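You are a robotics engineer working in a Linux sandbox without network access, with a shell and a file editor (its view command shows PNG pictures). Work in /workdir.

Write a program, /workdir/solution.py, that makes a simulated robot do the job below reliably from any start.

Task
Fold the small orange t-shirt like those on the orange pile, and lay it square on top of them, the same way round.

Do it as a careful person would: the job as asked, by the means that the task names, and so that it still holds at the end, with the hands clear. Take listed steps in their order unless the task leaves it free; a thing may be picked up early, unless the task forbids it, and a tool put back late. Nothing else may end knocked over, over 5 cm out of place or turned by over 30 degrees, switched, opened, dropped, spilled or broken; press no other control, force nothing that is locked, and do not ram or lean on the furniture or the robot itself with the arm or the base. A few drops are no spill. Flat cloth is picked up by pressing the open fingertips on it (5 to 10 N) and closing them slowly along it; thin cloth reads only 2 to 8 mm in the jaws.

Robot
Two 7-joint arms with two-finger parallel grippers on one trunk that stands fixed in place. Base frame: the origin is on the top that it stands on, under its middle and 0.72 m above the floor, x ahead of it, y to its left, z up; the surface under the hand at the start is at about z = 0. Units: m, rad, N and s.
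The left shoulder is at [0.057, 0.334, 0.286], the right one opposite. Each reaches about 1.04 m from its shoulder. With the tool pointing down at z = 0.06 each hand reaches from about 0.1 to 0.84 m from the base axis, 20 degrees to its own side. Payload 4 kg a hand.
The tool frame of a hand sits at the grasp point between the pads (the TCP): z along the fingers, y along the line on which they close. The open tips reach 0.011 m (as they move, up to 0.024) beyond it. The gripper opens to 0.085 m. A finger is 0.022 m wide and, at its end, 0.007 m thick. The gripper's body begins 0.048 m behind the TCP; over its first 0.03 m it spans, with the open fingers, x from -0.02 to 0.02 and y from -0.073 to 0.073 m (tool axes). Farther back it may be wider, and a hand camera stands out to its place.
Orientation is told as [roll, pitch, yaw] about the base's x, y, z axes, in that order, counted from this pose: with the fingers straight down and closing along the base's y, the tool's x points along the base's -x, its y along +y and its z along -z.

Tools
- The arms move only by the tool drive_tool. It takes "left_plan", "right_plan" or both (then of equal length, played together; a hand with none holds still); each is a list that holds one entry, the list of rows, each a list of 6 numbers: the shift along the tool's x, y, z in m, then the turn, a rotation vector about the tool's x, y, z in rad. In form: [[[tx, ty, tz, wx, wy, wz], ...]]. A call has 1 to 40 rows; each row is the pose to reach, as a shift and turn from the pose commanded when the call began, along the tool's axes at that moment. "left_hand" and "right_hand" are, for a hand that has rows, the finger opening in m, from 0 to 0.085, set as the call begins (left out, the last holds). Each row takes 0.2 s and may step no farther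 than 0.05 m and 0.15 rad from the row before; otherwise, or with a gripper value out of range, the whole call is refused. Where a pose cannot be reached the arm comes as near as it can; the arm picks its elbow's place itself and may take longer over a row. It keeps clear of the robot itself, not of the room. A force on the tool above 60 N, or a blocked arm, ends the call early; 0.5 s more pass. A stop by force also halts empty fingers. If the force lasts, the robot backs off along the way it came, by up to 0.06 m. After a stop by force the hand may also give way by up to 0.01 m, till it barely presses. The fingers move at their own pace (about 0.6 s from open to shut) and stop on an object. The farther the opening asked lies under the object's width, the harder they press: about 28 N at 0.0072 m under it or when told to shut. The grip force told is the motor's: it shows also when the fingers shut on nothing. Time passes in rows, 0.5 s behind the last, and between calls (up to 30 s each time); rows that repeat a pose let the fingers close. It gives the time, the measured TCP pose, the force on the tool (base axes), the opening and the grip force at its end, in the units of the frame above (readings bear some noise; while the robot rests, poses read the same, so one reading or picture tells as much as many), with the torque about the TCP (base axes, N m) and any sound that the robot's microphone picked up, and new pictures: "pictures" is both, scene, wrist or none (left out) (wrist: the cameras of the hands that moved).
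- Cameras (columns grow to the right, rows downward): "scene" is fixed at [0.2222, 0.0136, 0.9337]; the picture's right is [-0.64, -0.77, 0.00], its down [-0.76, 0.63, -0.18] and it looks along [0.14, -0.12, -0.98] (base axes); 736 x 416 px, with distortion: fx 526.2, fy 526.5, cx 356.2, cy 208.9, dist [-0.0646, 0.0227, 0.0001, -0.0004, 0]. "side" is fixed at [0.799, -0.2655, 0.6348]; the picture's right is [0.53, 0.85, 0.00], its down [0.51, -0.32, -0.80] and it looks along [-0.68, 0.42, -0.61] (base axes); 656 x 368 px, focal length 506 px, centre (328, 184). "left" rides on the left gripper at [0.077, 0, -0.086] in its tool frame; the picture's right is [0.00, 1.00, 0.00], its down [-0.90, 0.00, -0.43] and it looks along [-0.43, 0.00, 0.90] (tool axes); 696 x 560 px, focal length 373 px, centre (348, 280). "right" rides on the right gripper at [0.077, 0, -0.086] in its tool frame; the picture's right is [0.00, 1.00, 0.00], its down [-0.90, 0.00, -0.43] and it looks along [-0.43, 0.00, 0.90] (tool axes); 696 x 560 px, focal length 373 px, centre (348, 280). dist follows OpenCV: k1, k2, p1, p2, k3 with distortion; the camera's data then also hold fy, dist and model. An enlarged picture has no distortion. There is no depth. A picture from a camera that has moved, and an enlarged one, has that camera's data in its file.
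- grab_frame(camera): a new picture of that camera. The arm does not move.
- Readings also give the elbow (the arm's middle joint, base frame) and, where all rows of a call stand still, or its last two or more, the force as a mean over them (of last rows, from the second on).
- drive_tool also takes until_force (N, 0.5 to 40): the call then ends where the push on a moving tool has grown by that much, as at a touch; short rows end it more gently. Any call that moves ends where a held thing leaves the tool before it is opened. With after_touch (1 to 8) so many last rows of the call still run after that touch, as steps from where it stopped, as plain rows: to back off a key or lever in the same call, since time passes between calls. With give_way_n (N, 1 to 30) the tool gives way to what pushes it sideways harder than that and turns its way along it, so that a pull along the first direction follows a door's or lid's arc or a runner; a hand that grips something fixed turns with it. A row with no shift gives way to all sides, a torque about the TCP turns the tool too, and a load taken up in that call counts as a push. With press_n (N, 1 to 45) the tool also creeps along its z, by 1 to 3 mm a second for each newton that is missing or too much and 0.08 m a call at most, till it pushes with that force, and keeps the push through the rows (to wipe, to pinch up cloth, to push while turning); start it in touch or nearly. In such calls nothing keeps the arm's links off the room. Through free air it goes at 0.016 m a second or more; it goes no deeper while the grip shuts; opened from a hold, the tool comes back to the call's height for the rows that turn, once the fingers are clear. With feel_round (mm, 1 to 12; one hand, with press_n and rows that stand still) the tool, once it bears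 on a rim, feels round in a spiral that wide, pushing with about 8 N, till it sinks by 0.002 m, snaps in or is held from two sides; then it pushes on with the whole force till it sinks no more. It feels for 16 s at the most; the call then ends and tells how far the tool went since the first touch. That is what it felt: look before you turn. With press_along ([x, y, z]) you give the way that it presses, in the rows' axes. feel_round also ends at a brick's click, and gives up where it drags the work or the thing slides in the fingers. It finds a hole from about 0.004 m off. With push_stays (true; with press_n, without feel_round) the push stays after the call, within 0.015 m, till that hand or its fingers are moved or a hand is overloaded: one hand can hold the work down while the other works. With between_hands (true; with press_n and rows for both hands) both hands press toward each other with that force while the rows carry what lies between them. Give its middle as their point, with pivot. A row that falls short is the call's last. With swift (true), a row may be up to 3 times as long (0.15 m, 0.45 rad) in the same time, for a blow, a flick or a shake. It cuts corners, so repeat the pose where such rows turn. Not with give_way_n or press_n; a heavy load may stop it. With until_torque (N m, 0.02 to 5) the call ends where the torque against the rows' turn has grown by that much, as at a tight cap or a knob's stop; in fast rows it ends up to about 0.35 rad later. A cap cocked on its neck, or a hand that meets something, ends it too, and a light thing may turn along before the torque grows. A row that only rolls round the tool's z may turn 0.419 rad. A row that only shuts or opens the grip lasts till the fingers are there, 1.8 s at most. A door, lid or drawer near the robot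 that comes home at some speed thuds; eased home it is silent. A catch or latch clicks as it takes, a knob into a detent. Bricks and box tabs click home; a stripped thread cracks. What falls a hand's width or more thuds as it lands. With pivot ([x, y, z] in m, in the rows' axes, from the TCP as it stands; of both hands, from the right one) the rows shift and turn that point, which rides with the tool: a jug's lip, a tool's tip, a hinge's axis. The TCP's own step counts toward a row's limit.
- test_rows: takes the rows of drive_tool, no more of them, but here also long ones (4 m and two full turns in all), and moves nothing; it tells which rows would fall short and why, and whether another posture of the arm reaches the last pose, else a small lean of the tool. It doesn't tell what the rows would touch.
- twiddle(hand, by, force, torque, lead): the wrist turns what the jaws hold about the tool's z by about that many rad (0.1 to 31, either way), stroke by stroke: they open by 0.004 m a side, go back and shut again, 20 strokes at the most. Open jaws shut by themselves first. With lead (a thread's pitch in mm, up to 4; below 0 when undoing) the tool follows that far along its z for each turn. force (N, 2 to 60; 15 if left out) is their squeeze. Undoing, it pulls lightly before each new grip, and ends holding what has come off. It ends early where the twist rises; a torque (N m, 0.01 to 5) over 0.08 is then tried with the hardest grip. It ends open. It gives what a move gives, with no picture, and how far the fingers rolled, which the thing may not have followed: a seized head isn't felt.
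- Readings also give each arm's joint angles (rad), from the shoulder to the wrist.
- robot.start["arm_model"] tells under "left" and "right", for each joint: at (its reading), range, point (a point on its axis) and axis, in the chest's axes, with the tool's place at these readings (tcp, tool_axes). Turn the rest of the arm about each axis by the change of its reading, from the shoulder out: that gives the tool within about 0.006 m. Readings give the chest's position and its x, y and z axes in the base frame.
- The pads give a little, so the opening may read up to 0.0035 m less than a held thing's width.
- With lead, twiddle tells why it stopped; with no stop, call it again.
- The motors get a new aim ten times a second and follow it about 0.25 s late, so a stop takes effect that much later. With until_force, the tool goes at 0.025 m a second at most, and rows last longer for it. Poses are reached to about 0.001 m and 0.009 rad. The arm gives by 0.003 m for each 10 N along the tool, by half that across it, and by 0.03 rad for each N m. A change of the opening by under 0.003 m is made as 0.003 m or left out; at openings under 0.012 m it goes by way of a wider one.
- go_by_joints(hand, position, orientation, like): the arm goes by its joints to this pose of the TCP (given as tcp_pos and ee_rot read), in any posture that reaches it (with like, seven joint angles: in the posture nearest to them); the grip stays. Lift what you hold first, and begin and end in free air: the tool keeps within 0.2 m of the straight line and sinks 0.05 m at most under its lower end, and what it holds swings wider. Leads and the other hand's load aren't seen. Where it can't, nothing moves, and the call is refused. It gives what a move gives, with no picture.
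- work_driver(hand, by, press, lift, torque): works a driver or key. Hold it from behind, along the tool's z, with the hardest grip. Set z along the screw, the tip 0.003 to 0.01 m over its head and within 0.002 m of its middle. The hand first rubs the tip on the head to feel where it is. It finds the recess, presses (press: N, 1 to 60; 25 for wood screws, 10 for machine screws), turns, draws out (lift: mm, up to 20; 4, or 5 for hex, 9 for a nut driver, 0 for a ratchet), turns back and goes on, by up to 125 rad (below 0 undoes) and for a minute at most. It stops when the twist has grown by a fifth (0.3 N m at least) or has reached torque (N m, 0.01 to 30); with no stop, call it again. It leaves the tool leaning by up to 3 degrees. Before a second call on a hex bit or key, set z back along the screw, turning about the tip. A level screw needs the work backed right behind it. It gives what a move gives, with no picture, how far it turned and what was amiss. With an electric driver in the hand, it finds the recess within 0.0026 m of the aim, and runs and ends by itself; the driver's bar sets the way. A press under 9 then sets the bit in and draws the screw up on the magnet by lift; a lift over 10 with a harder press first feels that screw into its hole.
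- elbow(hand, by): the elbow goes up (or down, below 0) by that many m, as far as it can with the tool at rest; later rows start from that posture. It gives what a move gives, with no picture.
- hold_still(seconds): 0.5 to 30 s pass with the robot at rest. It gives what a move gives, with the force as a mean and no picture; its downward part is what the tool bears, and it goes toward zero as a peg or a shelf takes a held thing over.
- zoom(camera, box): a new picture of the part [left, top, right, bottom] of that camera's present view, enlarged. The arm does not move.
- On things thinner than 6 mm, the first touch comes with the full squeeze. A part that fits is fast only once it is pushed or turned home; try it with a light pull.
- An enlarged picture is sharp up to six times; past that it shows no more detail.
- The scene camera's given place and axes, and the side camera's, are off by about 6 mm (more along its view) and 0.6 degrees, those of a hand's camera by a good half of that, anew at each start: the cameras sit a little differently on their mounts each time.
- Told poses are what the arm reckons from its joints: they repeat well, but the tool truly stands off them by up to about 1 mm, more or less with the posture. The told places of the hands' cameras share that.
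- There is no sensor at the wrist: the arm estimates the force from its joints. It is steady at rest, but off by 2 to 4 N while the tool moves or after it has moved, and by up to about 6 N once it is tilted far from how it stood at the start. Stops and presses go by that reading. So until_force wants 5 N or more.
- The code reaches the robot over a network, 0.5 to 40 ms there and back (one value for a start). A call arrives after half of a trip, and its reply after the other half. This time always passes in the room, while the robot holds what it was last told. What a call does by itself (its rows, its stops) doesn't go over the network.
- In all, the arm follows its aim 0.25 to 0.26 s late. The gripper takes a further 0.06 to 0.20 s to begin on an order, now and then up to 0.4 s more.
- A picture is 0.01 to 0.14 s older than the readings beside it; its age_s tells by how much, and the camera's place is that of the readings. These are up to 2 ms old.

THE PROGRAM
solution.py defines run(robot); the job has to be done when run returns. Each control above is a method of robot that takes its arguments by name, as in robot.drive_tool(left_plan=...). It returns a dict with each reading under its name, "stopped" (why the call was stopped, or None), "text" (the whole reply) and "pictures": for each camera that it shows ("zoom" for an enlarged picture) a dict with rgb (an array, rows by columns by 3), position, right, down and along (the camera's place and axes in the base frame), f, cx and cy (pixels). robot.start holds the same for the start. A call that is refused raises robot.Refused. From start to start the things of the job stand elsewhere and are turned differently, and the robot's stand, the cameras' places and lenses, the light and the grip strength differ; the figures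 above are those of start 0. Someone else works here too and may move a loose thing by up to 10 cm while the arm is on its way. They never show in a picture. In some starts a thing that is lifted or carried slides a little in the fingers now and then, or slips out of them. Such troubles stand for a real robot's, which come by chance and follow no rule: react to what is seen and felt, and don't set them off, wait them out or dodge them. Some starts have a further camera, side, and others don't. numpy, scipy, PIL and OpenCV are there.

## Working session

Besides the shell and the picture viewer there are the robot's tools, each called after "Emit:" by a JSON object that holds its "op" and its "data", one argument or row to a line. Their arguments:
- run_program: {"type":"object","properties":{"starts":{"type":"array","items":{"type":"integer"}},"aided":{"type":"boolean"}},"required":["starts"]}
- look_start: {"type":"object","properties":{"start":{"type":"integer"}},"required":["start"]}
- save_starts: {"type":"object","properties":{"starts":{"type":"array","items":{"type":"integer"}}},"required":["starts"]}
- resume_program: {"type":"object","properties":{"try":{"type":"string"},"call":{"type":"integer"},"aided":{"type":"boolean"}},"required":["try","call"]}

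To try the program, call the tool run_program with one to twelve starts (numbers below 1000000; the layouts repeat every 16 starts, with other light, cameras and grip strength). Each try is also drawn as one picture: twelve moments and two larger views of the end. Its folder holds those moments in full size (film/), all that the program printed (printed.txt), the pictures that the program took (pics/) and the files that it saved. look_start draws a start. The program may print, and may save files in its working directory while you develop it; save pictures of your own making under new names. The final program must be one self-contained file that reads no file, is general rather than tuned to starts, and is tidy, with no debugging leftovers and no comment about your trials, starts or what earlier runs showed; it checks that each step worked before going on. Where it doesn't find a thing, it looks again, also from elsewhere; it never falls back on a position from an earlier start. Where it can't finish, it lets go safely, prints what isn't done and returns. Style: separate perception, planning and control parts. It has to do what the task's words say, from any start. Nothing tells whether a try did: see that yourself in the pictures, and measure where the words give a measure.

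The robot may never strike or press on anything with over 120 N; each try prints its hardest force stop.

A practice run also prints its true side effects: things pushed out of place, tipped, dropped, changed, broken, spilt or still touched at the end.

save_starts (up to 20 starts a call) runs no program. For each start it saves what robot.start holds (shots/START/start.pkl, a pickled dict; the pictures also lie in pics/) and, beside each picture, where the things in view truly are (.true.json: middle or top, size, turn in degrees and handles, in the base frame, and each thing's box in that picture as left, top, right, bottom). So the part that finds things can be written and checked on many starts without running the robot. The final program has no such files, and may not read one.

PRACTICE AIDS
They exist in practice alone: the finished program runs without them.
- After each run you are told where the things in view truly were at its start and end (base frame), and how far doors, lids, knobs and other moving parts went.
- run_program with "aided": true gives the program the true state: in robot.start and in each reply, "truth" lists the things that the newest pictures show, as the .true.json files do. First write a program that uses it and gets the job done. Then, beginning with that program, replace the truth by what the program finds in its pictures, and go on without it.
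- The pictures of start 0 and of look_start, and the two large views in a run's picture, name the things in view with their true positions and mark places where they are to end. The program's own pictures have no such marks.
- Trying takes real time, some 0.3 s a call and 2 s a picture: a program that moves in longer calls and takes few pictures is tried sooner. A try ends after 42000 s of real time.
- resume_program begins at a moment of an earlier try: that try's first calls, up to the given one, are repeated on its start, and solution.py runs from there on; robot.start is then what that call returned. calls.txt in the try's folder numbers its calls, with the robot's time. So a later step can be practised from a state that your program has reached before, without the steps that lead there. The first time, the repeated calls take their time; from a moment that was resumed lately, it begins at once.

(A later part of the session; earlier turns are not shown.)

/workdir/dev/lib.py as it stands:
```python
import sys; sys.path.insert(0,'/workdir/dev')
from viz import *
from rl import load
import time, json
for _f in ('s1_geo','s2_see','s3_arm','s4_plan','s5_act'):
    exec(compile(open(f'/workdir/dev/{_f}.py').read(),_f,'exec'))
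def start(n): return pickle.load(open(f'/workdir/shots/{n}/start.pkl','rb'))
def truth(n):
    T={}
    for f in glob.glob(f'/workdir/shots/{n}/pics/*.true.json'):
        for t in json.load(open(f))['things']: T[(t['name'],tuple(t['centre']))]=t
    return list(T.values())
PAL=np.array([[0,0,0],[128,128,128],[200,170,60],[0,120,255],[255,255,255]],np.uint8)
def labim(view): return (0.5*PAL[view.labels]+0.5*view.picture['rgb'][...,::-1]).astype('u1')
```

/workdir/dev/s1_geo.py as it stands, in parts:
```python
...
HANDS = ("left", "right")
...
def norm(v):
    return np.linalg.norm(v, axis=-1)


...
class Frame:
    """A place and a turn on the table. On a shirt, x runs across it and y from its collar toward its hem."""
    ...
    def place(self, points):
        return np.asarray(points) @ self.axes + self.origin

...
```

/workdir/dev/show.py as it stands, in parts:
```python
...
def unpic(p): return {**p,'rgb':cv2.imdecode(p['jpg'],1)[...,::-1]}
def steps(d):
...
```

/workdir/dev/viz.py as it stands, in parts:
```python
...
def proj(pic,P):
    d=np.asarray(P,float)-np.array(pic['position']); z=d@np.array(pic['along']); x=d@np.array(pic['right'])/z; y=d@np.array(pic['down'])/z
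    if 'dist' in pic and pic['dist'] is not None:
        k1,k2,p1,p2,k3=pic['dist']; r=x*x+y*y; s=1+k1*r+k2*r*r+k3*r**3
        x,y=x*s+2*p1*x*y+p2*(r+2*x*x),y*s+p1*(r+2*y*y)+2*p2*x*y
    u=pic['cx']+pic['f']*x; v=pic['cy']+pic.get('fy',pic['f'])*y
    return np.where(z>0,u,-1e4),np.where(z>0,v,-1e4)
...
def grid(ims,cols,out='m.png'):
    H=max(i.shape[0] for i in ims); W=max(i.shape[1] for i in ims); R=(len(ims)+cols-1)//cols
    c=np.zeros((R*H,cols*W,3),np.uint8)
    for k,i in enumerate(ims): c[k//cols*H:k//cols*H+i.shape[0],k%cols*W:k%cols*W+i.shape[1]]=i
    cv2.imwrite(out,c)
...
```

View /workdir/m1.png

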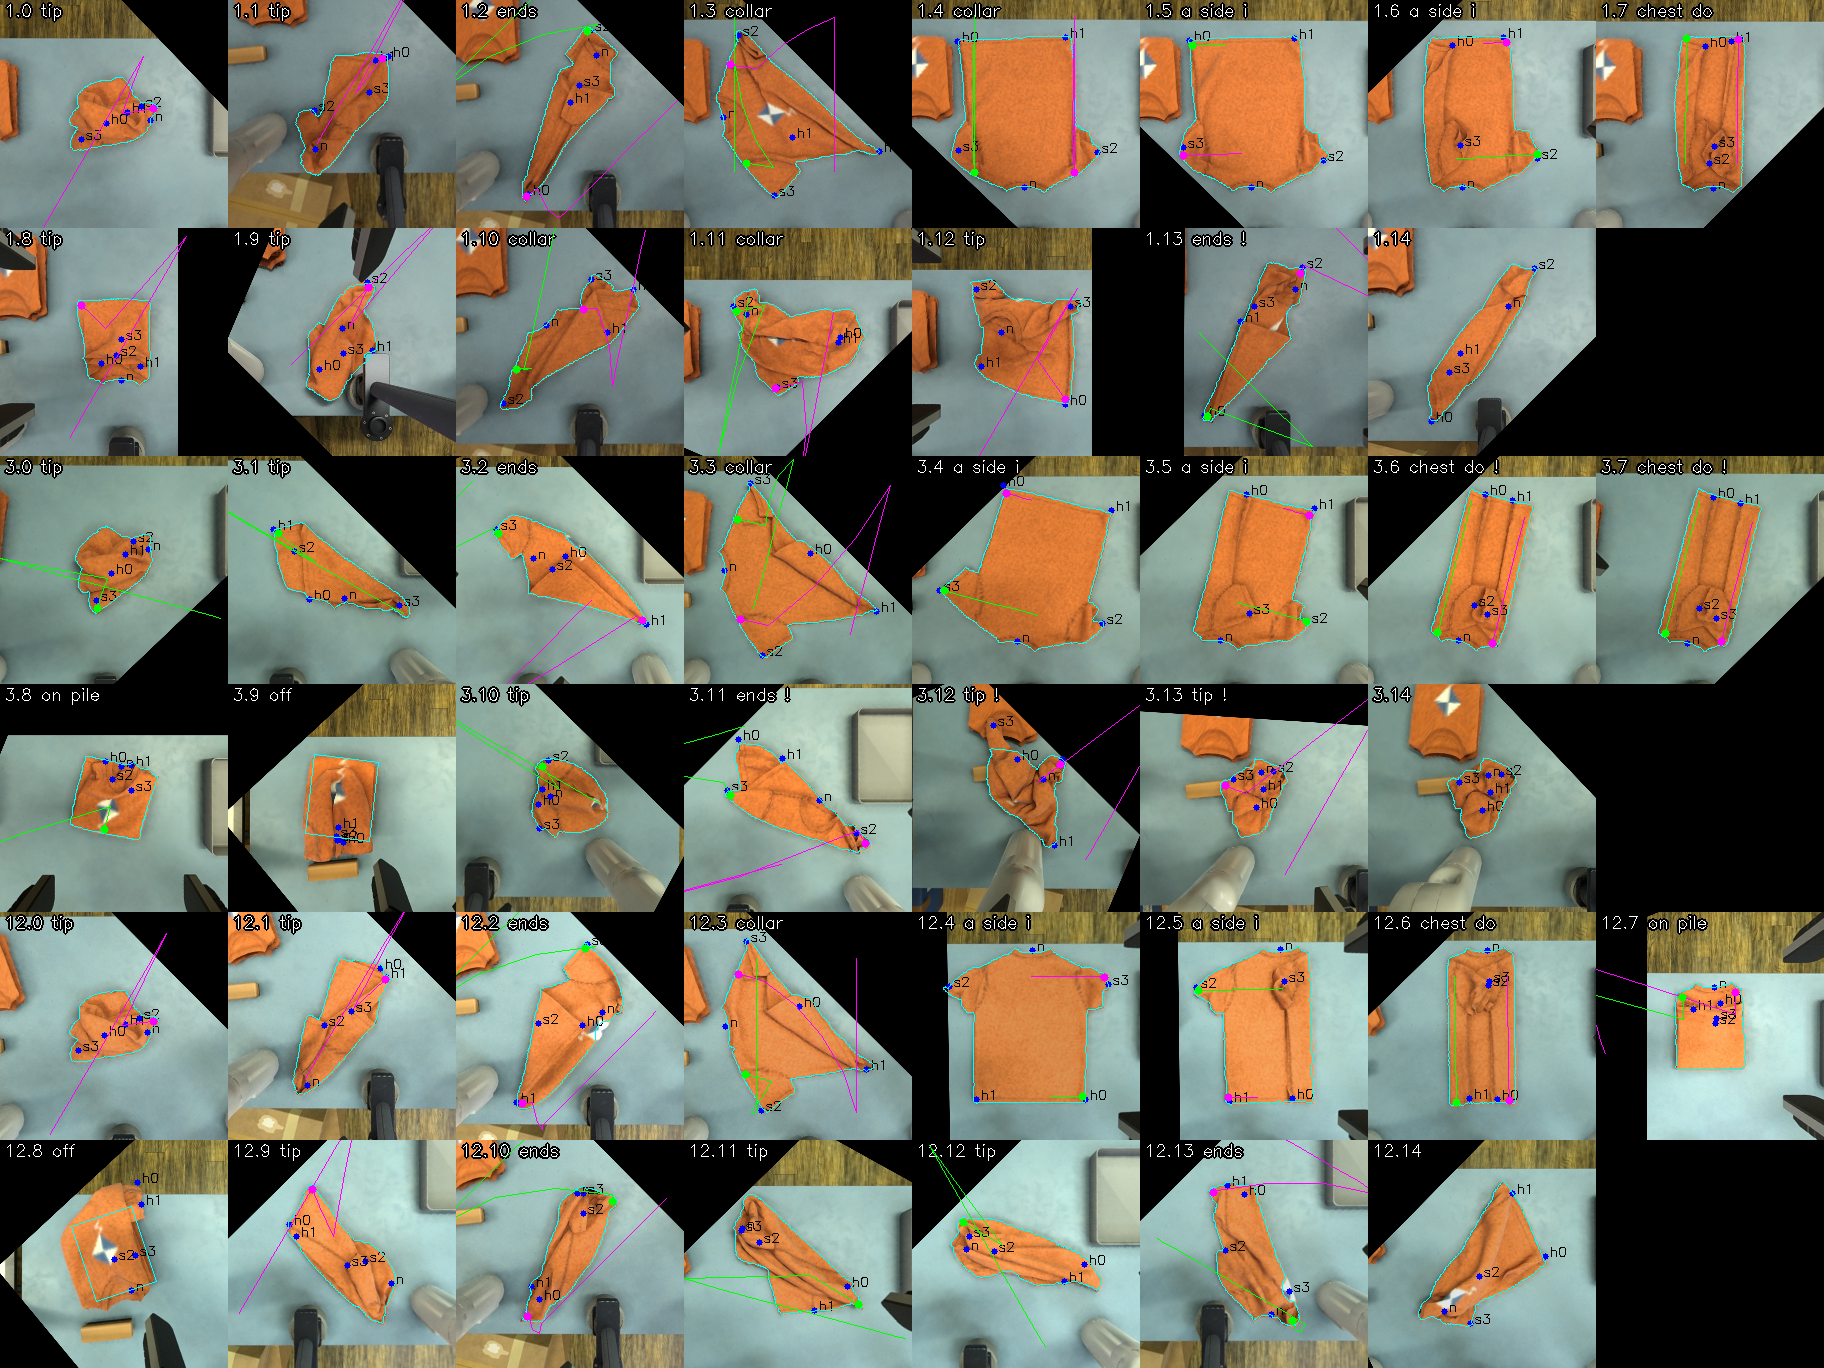

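View /workdir/m2.png

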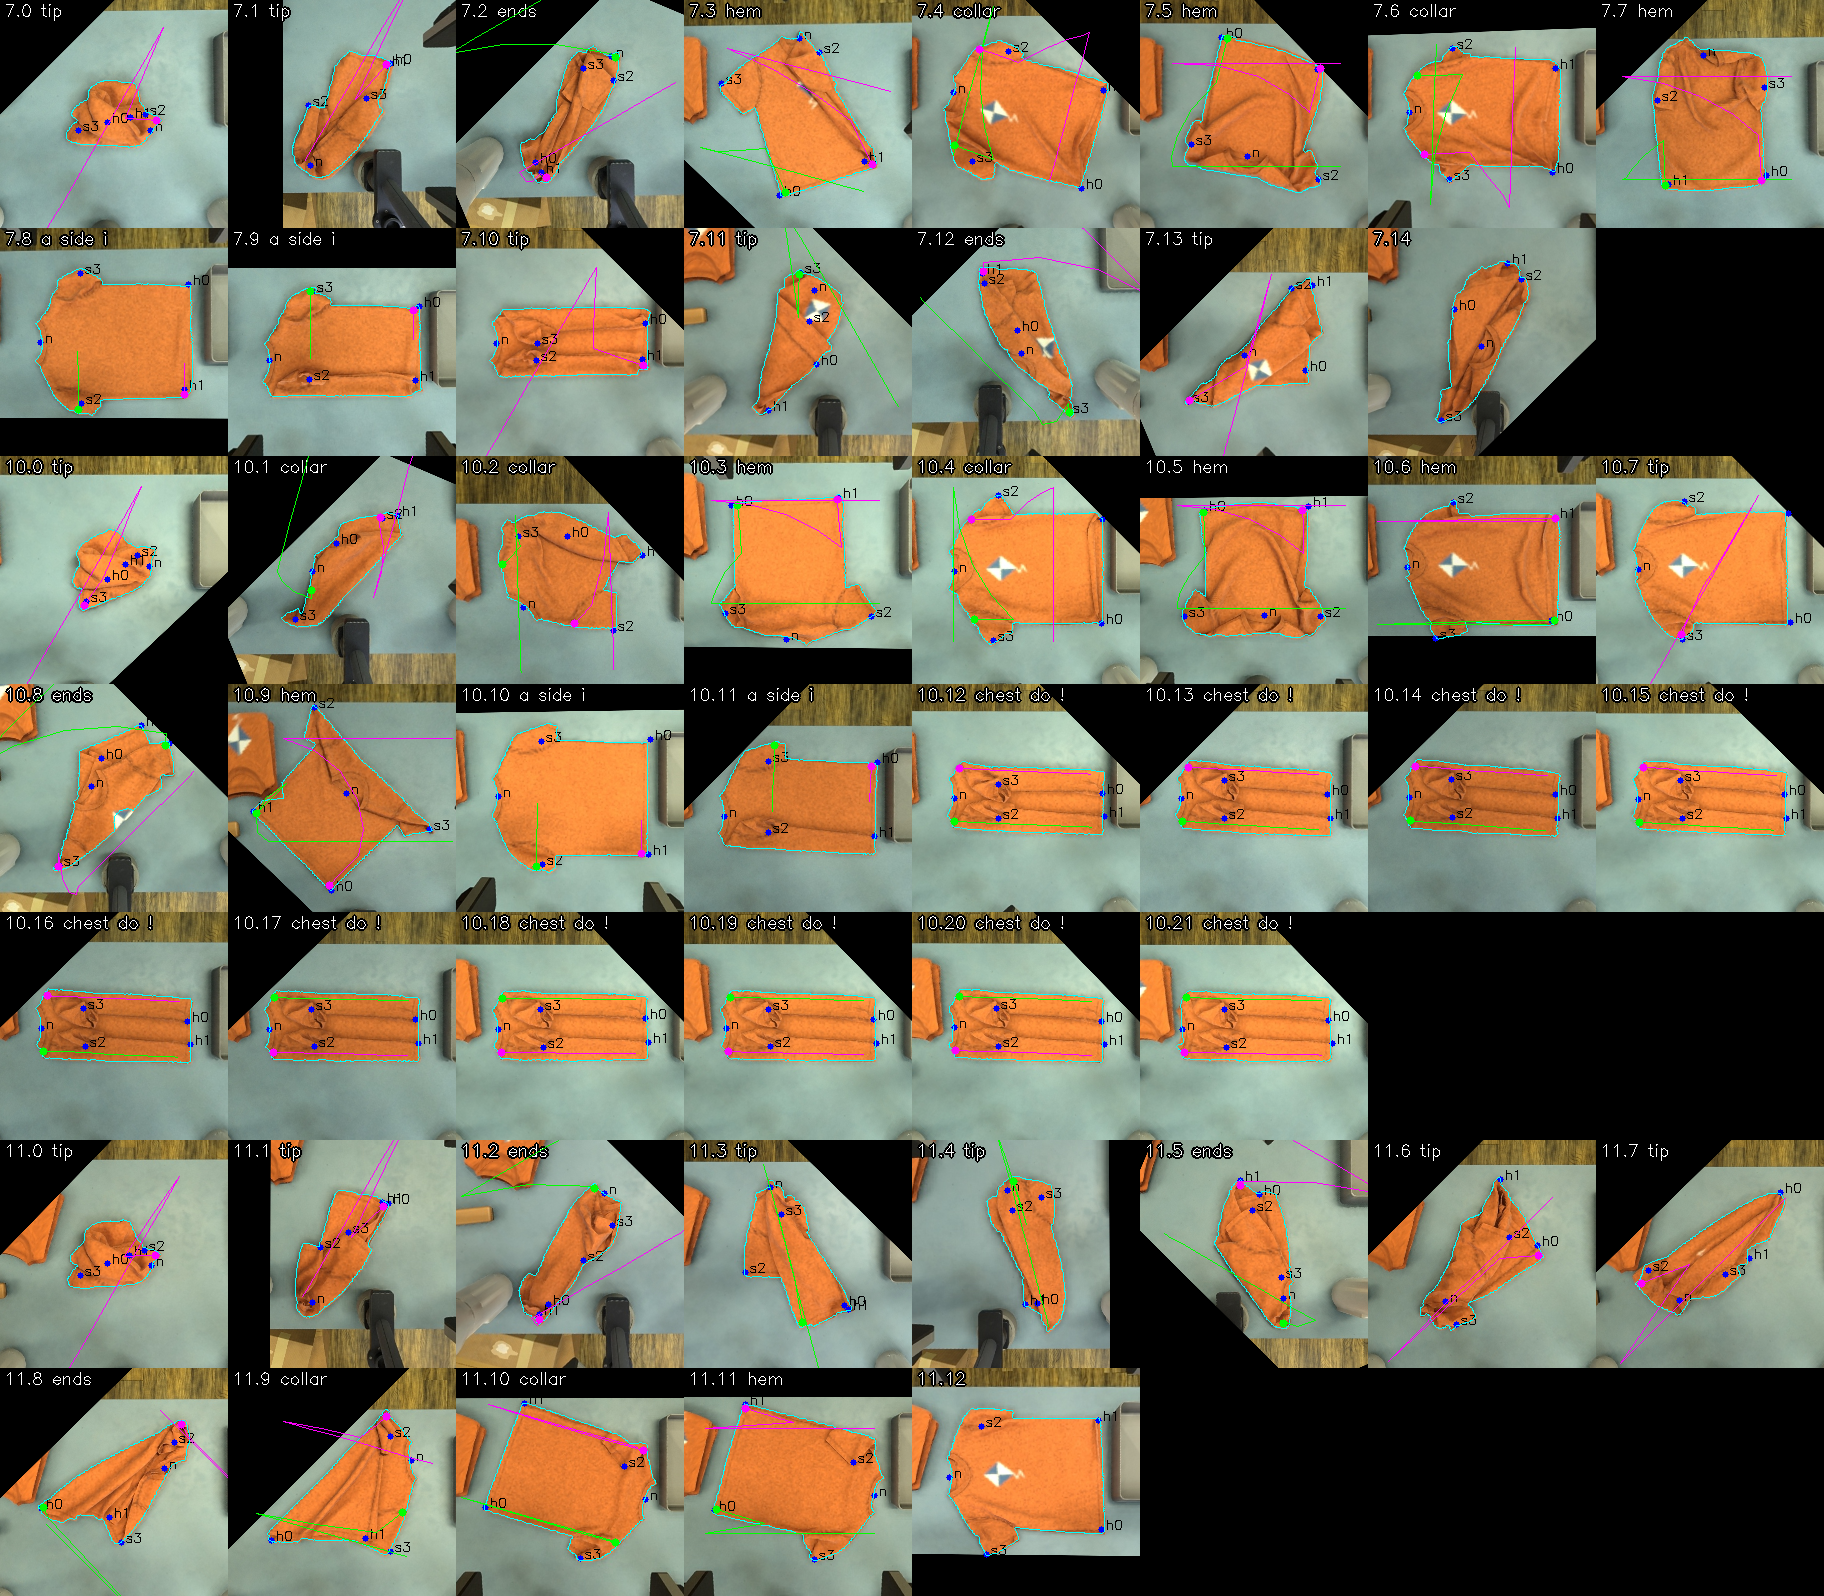

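View /workdir/m3.png

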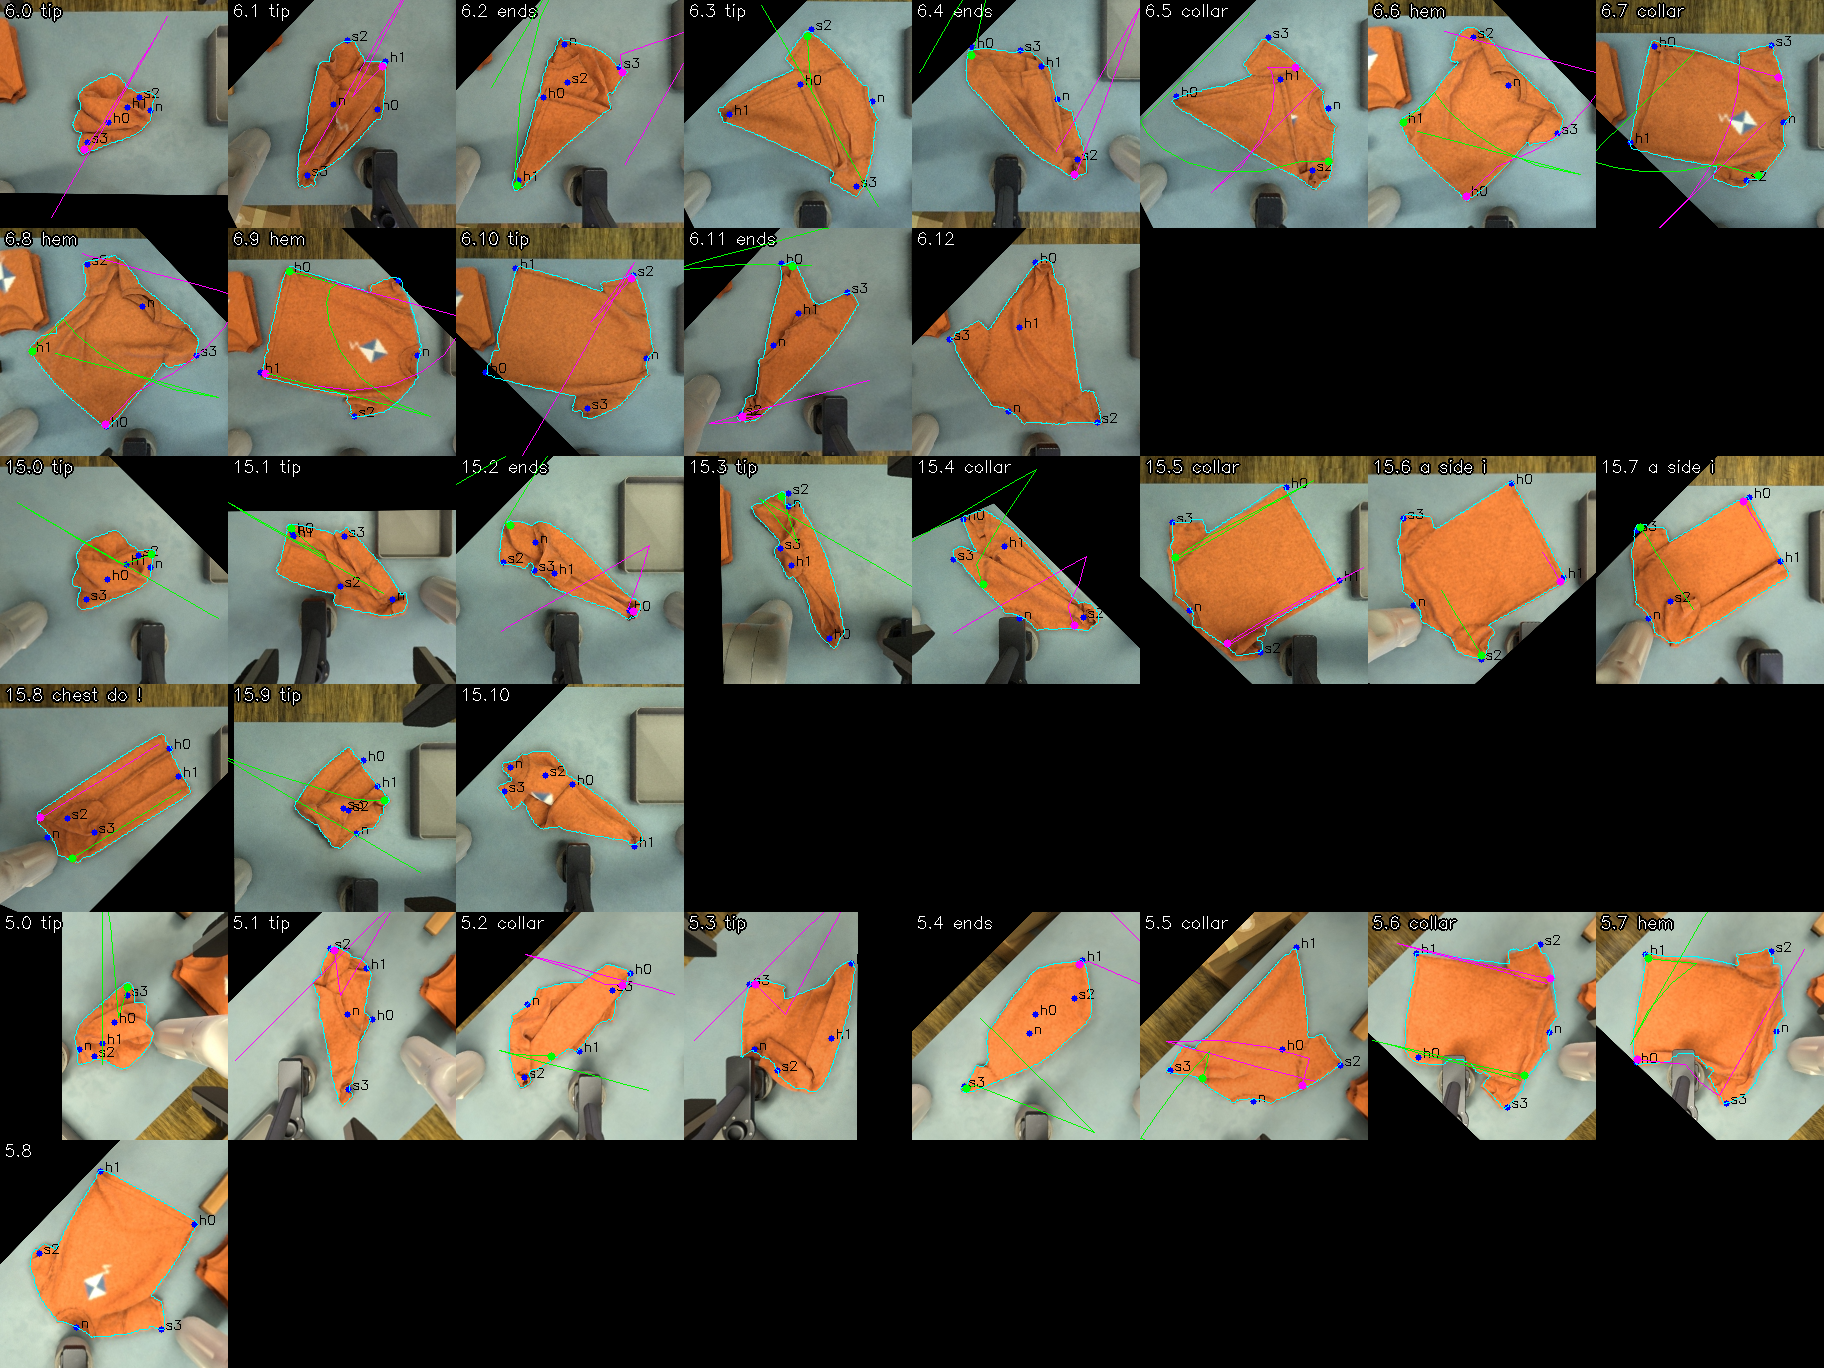

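```bash
cd /workdir/dev; export OMP_NUM_THREADS=1 OPENBLAS_NUM_THREADS=1
cat > t26.py <<'E'
from show import *
ims=[]
for d,k in ((0,8),(4,7),(2,10)):
    S,L=steps(f'../runs/012_start{d}'); s=S[k]
    P=[e for e in L if e['kind']=='pile']; after=[e for e in P if e['n']>s['calls'][3]['n']+4]
    before=[e for e in P if e['n']<=s['calls'][0]['n']+8][-1]
    o=s['outline']; c=(o.min(0)+o.max(0))/2
    ims.append(top(unpic(s['pics'][-1]),s['truth'],c,(.36,.36),.0008,label=f'{d} packet'))
    last=[(e,p) for e in s['calls'] for c_,p in e['pics'].items() if c_ in HANDS]
    B=Frame(*before['box'][:2]); w,l=before['box'][2:4]; c=B.place([0,l/2])
    print(d,[e['n'] for e,p in last],before['n'],np.round(before['box'][2:],3),before['top'])
    for e,p in (last[0],last[-2],last[-1]):
        q=unpic(p); q['position']=np.array(q['position'])-[0,0,.045]
        im=top(q,None,c,(.36,.36),.0008,label=f"{d} {e['n']}"); H,W=im.shape[:2]
        px=lambda p:np.stack([W/2-(np.asarray(p)[...,1]-c[1])/.0008,H/2-(np.asarray(p)[...,0]-c[0])/.0008],-1).astype('i4')
        cv2.polylines(im,[px(B.place([[-w/2,0],[w/2,0],[w/2,l],[-w/2,l]]))],True,(255,255,0),1); ims.append(im)
grid(ims,4,'/workdir/m.png')
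E
python t26.py
```

```text
0 [107, 107, 110, 110, 111, 111, 115, 117] 104 [0.179 0.222 0.003] 0.03247021936171153
4 [102, 102, 105, 105, 106, 106, 110, 112] 99 [0.177 0.225 0.004] 0.037631326275722014
2 [144, 144, 147, 147, 148, 148, 152, 154] 141 [0.177 0.22  0.004] 0.03741760195848385
```

View /workdir/m.png

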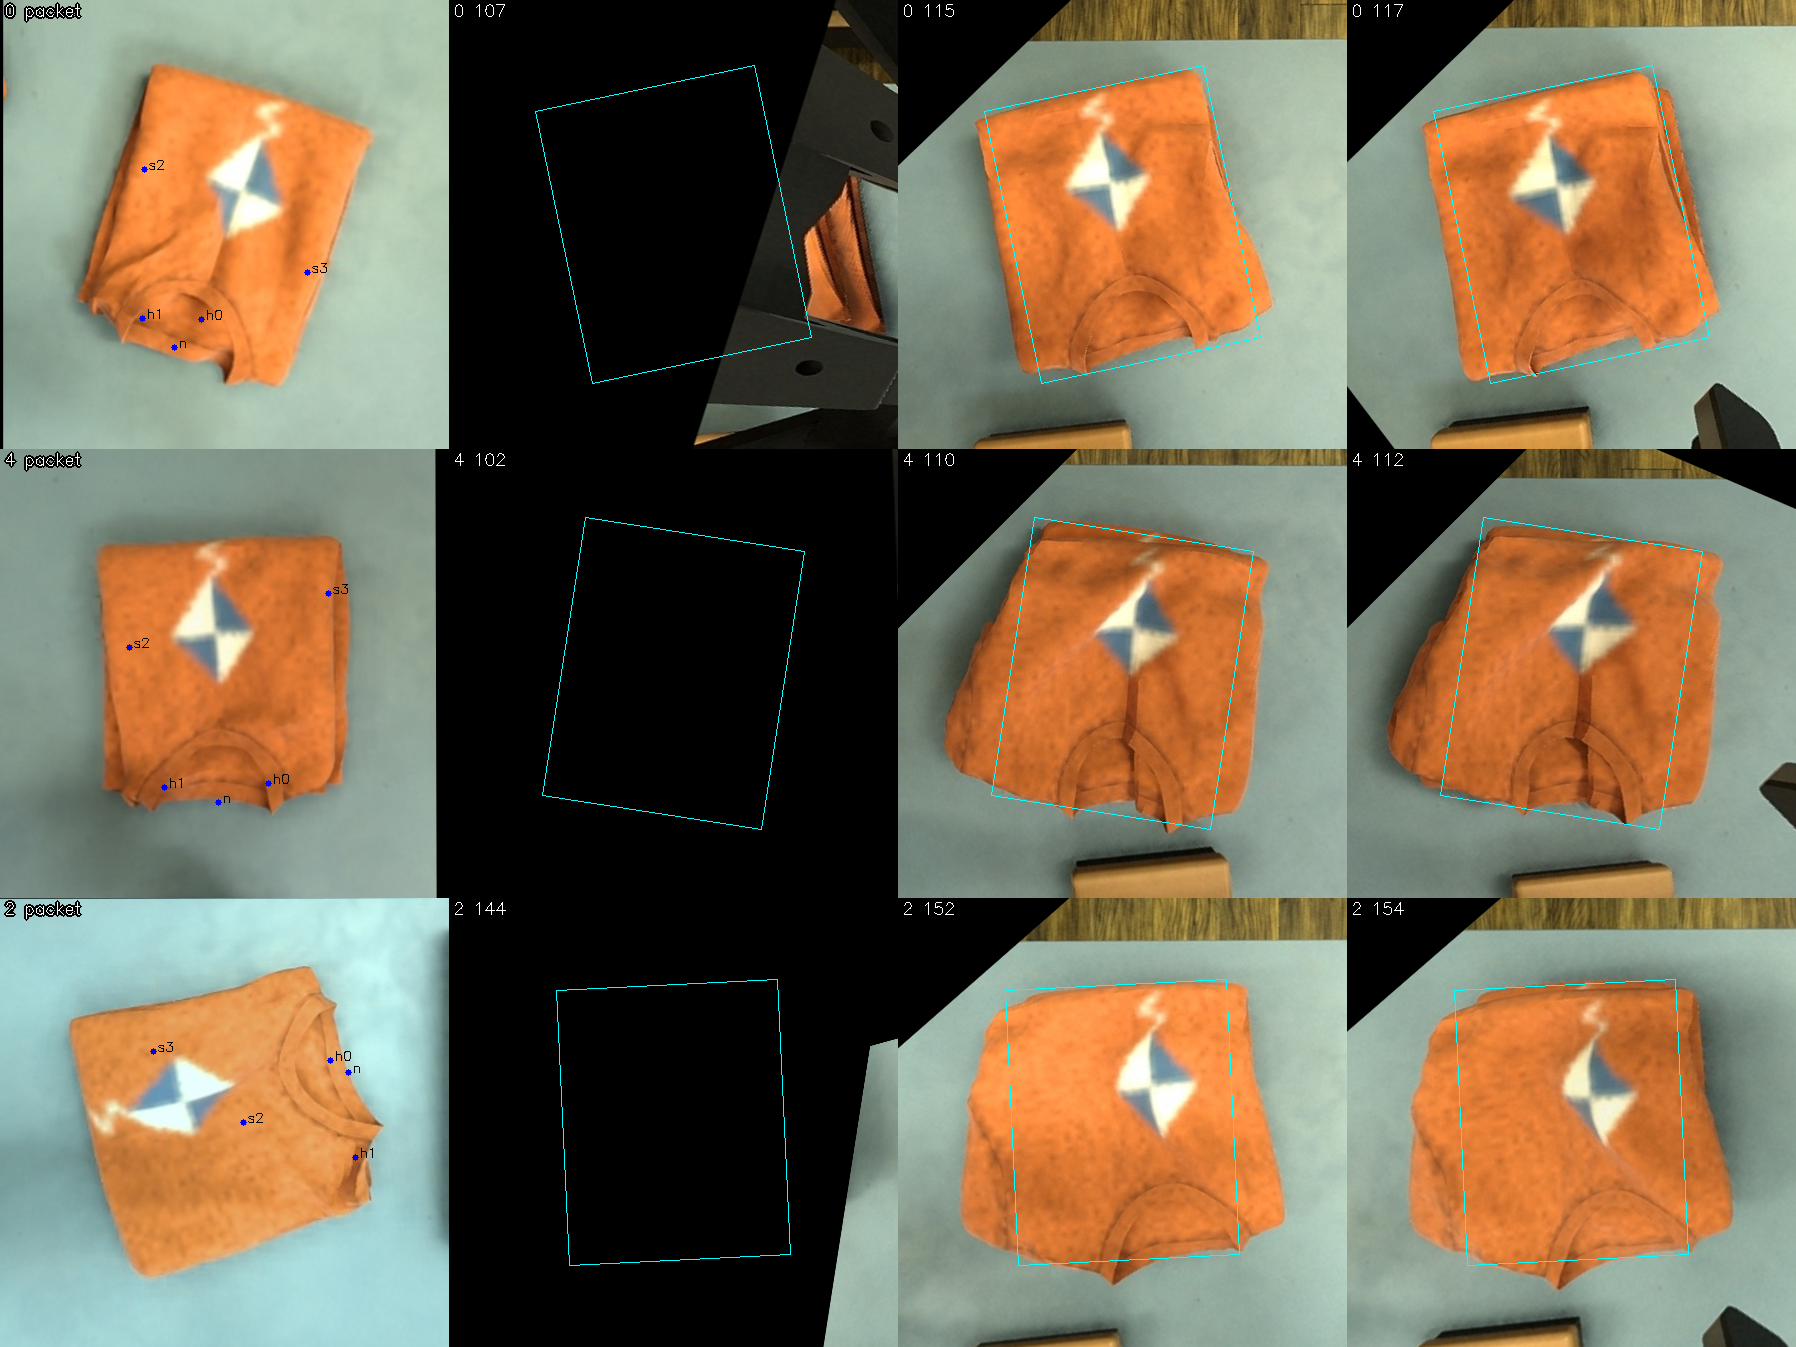

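```bash
cd /workdir/dev; export OMP_NUM_THREADS=1 OPENBLAS_NUM_THREADS=1; cat > t27.py <<'E'
from show import *
# every pinch: forces before and after closing, widths
for d in sorted(glob.glob(f'../runs/{sys.argv[1]}'),key=lambda d:int(d.split('start')[-1])):
    S,L=steps(d)
    for k,s in enumerate(S):
        C=s.get('calls',[])
        if len(sys.argv)>2 and not any(w in s.get('short','') for w in sys.argv[2:]): continue
        for i,e in enumerate(C):
            a=e['args']
            if a.get('left_hand')==0.0 or a.get('right_hand')==0.0:
                H=[h for h in HANDS if h+'_plan' in a]; b=C[i-1]['r']; r=e['r']
                later=[c['r'] for c in C[i+1:i+3] if c['name']=='drive_tool' and not any(h+'_hand' in c['args'] for h in HANDS)]
                print(d.split('start')[-1],k,s['short'][:10],' | '.join(f"{h[0]} z{(b[h+'_tcp_pos'][2])*1000:.1f}>{r[h+'_tcp_pos'][2]*1000:.1f} F{b[h+'_wrist_force'][2]:.0f}>{r[h+'_wrist_force'][2]:.0f} l{norm(s['routes'][h][0,4:]) if h in s['routes'] else 0:.2f} w{r[h+'_width']*1000:.1f}"+''.join(f">{x[h+'_width']*1000:.1f}" for x in later) for h in H),s.get('setback','')[4:14])
E
python t27.py '012*' chest pile side
```

```text
0 4 fold a sid l z28.2>29.3 F6>6 l0.00 w3.1>2.7 | r z25.4>26.2 F6>5 l0.00 w2.7>2.7 
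0 5 fold a sid l z25.4>26.2 F6>5 l0.00 w2.4>2.4 | r z25.6>26.5 F4>4 l0.00 w2.4>2.4 
0 6 fold the c l z27.5>27.9 F7>8 l0.06 w0.0 | r z27.2>28.0 F8>7 l0.06 w0.0 pinch caug
0 7 fold the c l z27.6>28.4 F4>4 l0.06 w4.8>2.7 | r z27.3>28.3 F6>6 l0.06 w4.1>2.4 
0 8 lay it on  l z30.0>31.4 F12>14 l0.06 w5.4>4.8>4.8 | r z29.6>30.8 F13>10 l0.00 w4.1>3.7>3.7 
1 5 fold a sid l z25.6>26.5 F5>5 l0.00 w4.4>4.4 | r z25.7>26.2 F5>6 l0.00 w3.3>2.9 
1 6 fold a sid l z26.4>27.4 F6>7 l0.00 w2.4>2.4 | r z25.5>26.4 F8>5 l0.00 w2.4>2.4 
1 7 fold the c l z27.4>28.1 F7>6 l0.00 w2.0>1.5 | r z27.3>28.3 F7>5 l0.06 w3.3>3.3 
2 7 fold a sid l z26.4>27.6 F9>5 l0.24 w2.4>2.4 | r z25.9>26.7 F4>4 l0.12 w2.4>2.4 
2 8 fold a sid l z26.6>27.4 F8>8 l0.00 w3.6>3.2 | r z25.6>26.5 F5>6 l0.00 w2.4>2.4 
2 9 fold the c l z26.6>27.4 F10>10 l0.00 w2.8>2.4 | r z26.9>28.0 F7>6 l0.00 w3.6>3.6 
2 10 lay it on  l z29.0>30.5 F11>13 l0.06 w2.0>1.6>1.6 | r z29.2>31.3 F11>11 l0.06 w4.8>3.6>3.6 
3 4 fold a sid l z25.6>26.5 F5>4 l0.06 w3.9>3.9 | r z25.6>26.3 F4>4 l0.00 w2.8>2.8 
3 5 fold a sid l z26.5>27.2 F7>5 l0.00 w2.5>2.5 | r z25.6>26.3 F4>4 l0.00 w2.5>2.5 
3 6 fold the c l z26.9>27.7 F12>11 l0.00 w2.8>0.0 | r z26.4>27.5 F11>10 l0.00 w2.0>2.0 cloth slip
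3 7 fold the c l z26.9>28.0 F10>9 l0.06 w1.7>0.8 | r z26.3>27.7 F10>10 l0.06 w3.6>3.6 cloth slip
3 8 lay it on  l z26.7>27.3 F8>8 l0.00 w3.6>3.1>3.1 
4 4 fold a sid l z27.0>28.3 F8>8 l0.00 w3.1>3.1 | r z25.3>26.2 F5>3 l0.00 w2.8>2.8 
4 5 fold a sid l z25.4>26.1 F4>6 l0.00 w2.8>2.8 | r z26.3>27.5 F5>5 l0.00 w3.7>3.7 
4 6 fold the c l z27.4>28.5 F6>6 l0.06 w2.5>2.5 | r z27.7>27.9 F5>2 l0.06 w1.9>1.9 
4 7 lay it on  l z29.4>30.6 F16>16 l0.00 w2.5>1.9>1.9 | r z29.9>30.4 F15>16 l0.00 w5.6>5.3>5.3 
7 8 fold a sid l z27.6>28.8 F12>14 l0.00 w2.4>2.4 | r z28.0>28.7 F11>10 l0.48 w2.8>2.8 
7 9 fold a sid l z26.1>26.5 F6>7 l0.00 w3.2>3.2 | r z25.6>26.5 F5>4 l0.00 w2.8>2.8 
10 10 fold a sid l z26.4>27.5 F11>11 l0.00 w2.7>2.7 | r z27.0>27.6 F4>4 l0.42 w2.4>2.4 
10 11 fold a sid l z26.7>27.4 F7>6 l0.00 w2.4>2.4 | r z25.3>26.3 F5>4 l0.00 w2.4>2.4 
10 12 fold the c l z26.9>28.1 F6>8 l0.06 w1.5 | r z26.9>27.5 F5>5 l0.00 w0.0 pinch caug
10 13 fold the c l z27.0>27.9 F8>7 l0.06 w1.5 | r z27.2>28.0 F8>7 l0.00 w0.0 pinch caug
10 14 fold the c l z26.5>27.8 F7>8 l0.06 w1.5 | r z27.3>28.0 F6>6 l0.00 w0.0 pinch caug
10 15 fold the c l z26.8>27.7 F5>8 l0.06 w0.0 | r z27.2>27.8 F5>4 l0.00 w0.0 pinch caug
10 16 fold the c l z26.7>27.6 F8>8 l0.06 w1.2 | r z27.3>27.9 F6>6 l0.00 w0.0 pinch caug
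10 17 fold the c l z27.0>27.6 F7>5 l0.00 w0.0 | r z27.3>28.1 F6>6 l0.06 w1.2 pinch caug
10 18 fold the c l z26.7>27.6 F7>6 l0.00 w0.0 | r z27.2>27.7 F4>6 l0.06 w0.9 pinch caug
10 19 fold the c l z26.8>27.4 F6>6 l0.00 w0.0 | r z27.1>27.6 F6>4 l0.06 w0.3 pinch caug
10 20 fold the c l z26.5>27.4 F7>6 l0.00 w0.0 | r z27.3>27.9 F6>6 l0.06 w0.0 pinch caug
10 21 fold the c l z26.5>27.5 F9>6 l0.00 w0.0 | r z27.4>27.9 F5>6 l0.06 w0.0 pinch caug
12 4 fold a sid l z25.1>25.9 F6>8 l0.00 w2.4>2.4 | r z25.6>26.3 F5>3 l0.00 w2.7>2.7 
12 5 fold a sid l z25.0>25.9 F7>6 l0.00 w2.4>2.4 | r z25.3>26.4 F4>3 l0.00 w2.4>2.4 
12 6 fold the c l z26.3>27.4 F9>10 l0.00 w2.4>2.4 | r z26.9>28.2 F10>9 l0.00 w2.7>2.7 
12 7 lay it on  l z24.7>27.9 F3>5 l0.10 w3.6>3.6>3.6 | r z25.6>28.7 F5>4 l0.10 w5.7>3.6>3.3 
15 6 fold a sid l z25.5>26.5 F11>11 l0.00 w2.7>2.7 | r z26.1>27.0 F4>4 l0.12 w2.0>2.0 
15 7 fold a sid l z25.3>26.2 F8>6 l0.00 w2.4>2.4 | r z25.0>26.2 F5>5 l0.00 w2.0>2.0 
15 8 fold the c l z27.3>27.7 F9>6 l0.60 w2.7>2.4 | r z26.7>27.7 F5>4 l0.00 w1.5>0.0 cloth slip
```

```bash
cd /workdir/dev; export OMP_NUM_THREADS=1 OPENBLAS_NUM_THREADS=1; cat > t28.py <<'E'
from show import *
ims=[]
for d,k in ((0,8),(4,7),(2,10)):
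    S,L=steps(f'../runs/012_start{d}'); s=S[k]
    E=[e for e in s['calls'] if len(e['pics'])>2]
    print([(e['n'],list(e['pics'])) for e in E])
    e=E[0]; r=e['r']; c=(np.array(r['left_tcp_pos'])+r['right_tcp_pos'])/2-[0,0,.1]
    for cam,p in e['pics'].items():
        im=cv2.imdecode(p['jpg'],1)
        if cam not in HANDS:
            u,v=proj(p,c[None]); u,v=int(u[0]),int(v[0]); im=cv2.copyMakeBorder(im,200,200,200,200,0)[v+200-110:v+200+110,u+200-137:u+200+137]
        ims.append(cv2.resize(im,(450,362),interpolation=cv2.INTER_CUBIC))
grid(ims,len(ims)//3,'/workdir/m.png')
E
python t28.py
```

```text
[(110, ['scene', 'right', 'left']), (111, ['scene', 'right', 'left'])]
[(105, ['scene', 'right', 'left']), (106, ['scene', 'right', 'left'])]
[(147, ['scene', 'right', 'left']), (148, ['scene', 'right', 'left'])]
```

View /workdir/m.png

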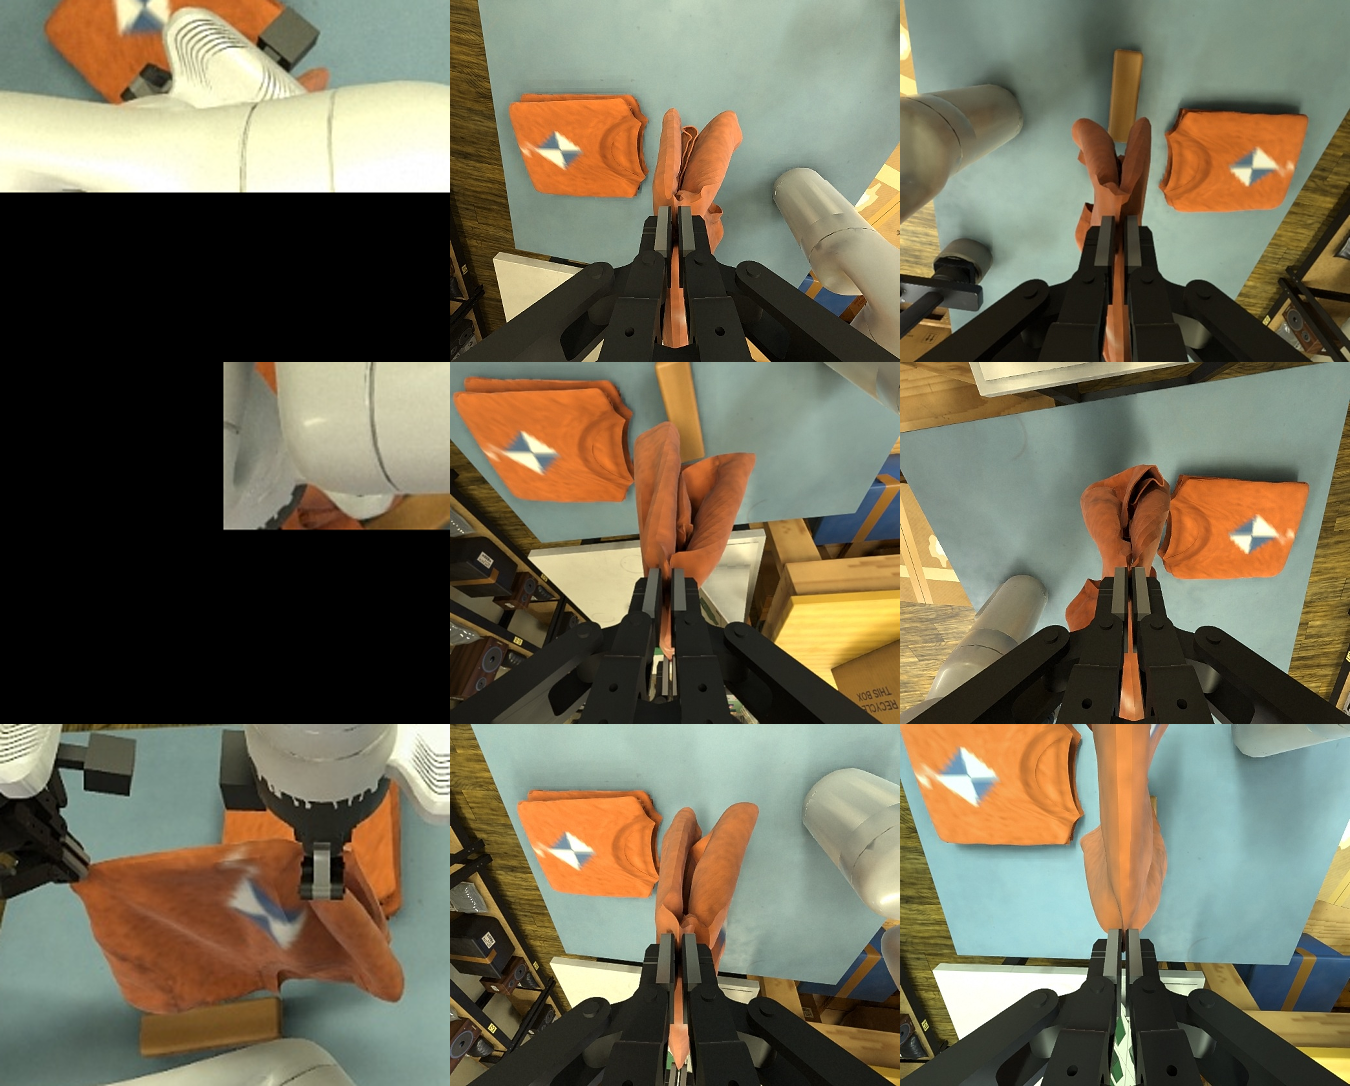

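```bash
cd /workdir/dev; export OMP_NUM_THREADS=1 OPENBLAS_NUM_THREADS=1; cat > t29.py <<'E'
from show import *
ims=[]
for a in sys.argv[2:]:
    d,k=a.split('.'); S,L=steps(f'../runs/{sys.argv[1]}_start{d}'); s=S[int(k)]; C=s['calls']
    i=[i for i,e in enumerate(C) if e['args'].get('left_hand')==0.0 or e['args'].get('right_hand')==0.0][0]
    hov=[e for e in C[:i] if e['pics']][-1]
    for h,rt in s['routes'].items():
        c=rt[0,:2]; res=.0004; q=unpic(hov['pics'][h]); q['position']=np.array(q['position'])-[0,0,.004]
        im=top(q,None,c,(.11,.11),res,label=f"{a}{h[0]} w{C[i]['r'][h+'_width']*1000:.1f}"); H,W=im.shape[:2]
        px=lambda p:np.stack([W/2-(np.asarray(p)[...,1]-c[1])/res,H/2-(np.asarray(p)[...,0]-c[0])/res],-1).astype('i4')
        F=Frame(c,rt[0,3]); b=hov['args'][h+'_hand']/2
        for sg in (1,-1): cv2.polylines(im,[px(F.place(np.array([[-.011,b],[.011,b],[.011,b+.007],[-.011,b+.007]])*[1,sg]))],True,(255,255,0),1)
        ims.append(im)
grid(ims,6,'/workdir/m.png')
E
python t29.py 012 0.6 0.7 10.12 10.17 3.6 15.8 4.6 2.9 12.6 0.8 4.7 2.10
```

```text
(no output)
```

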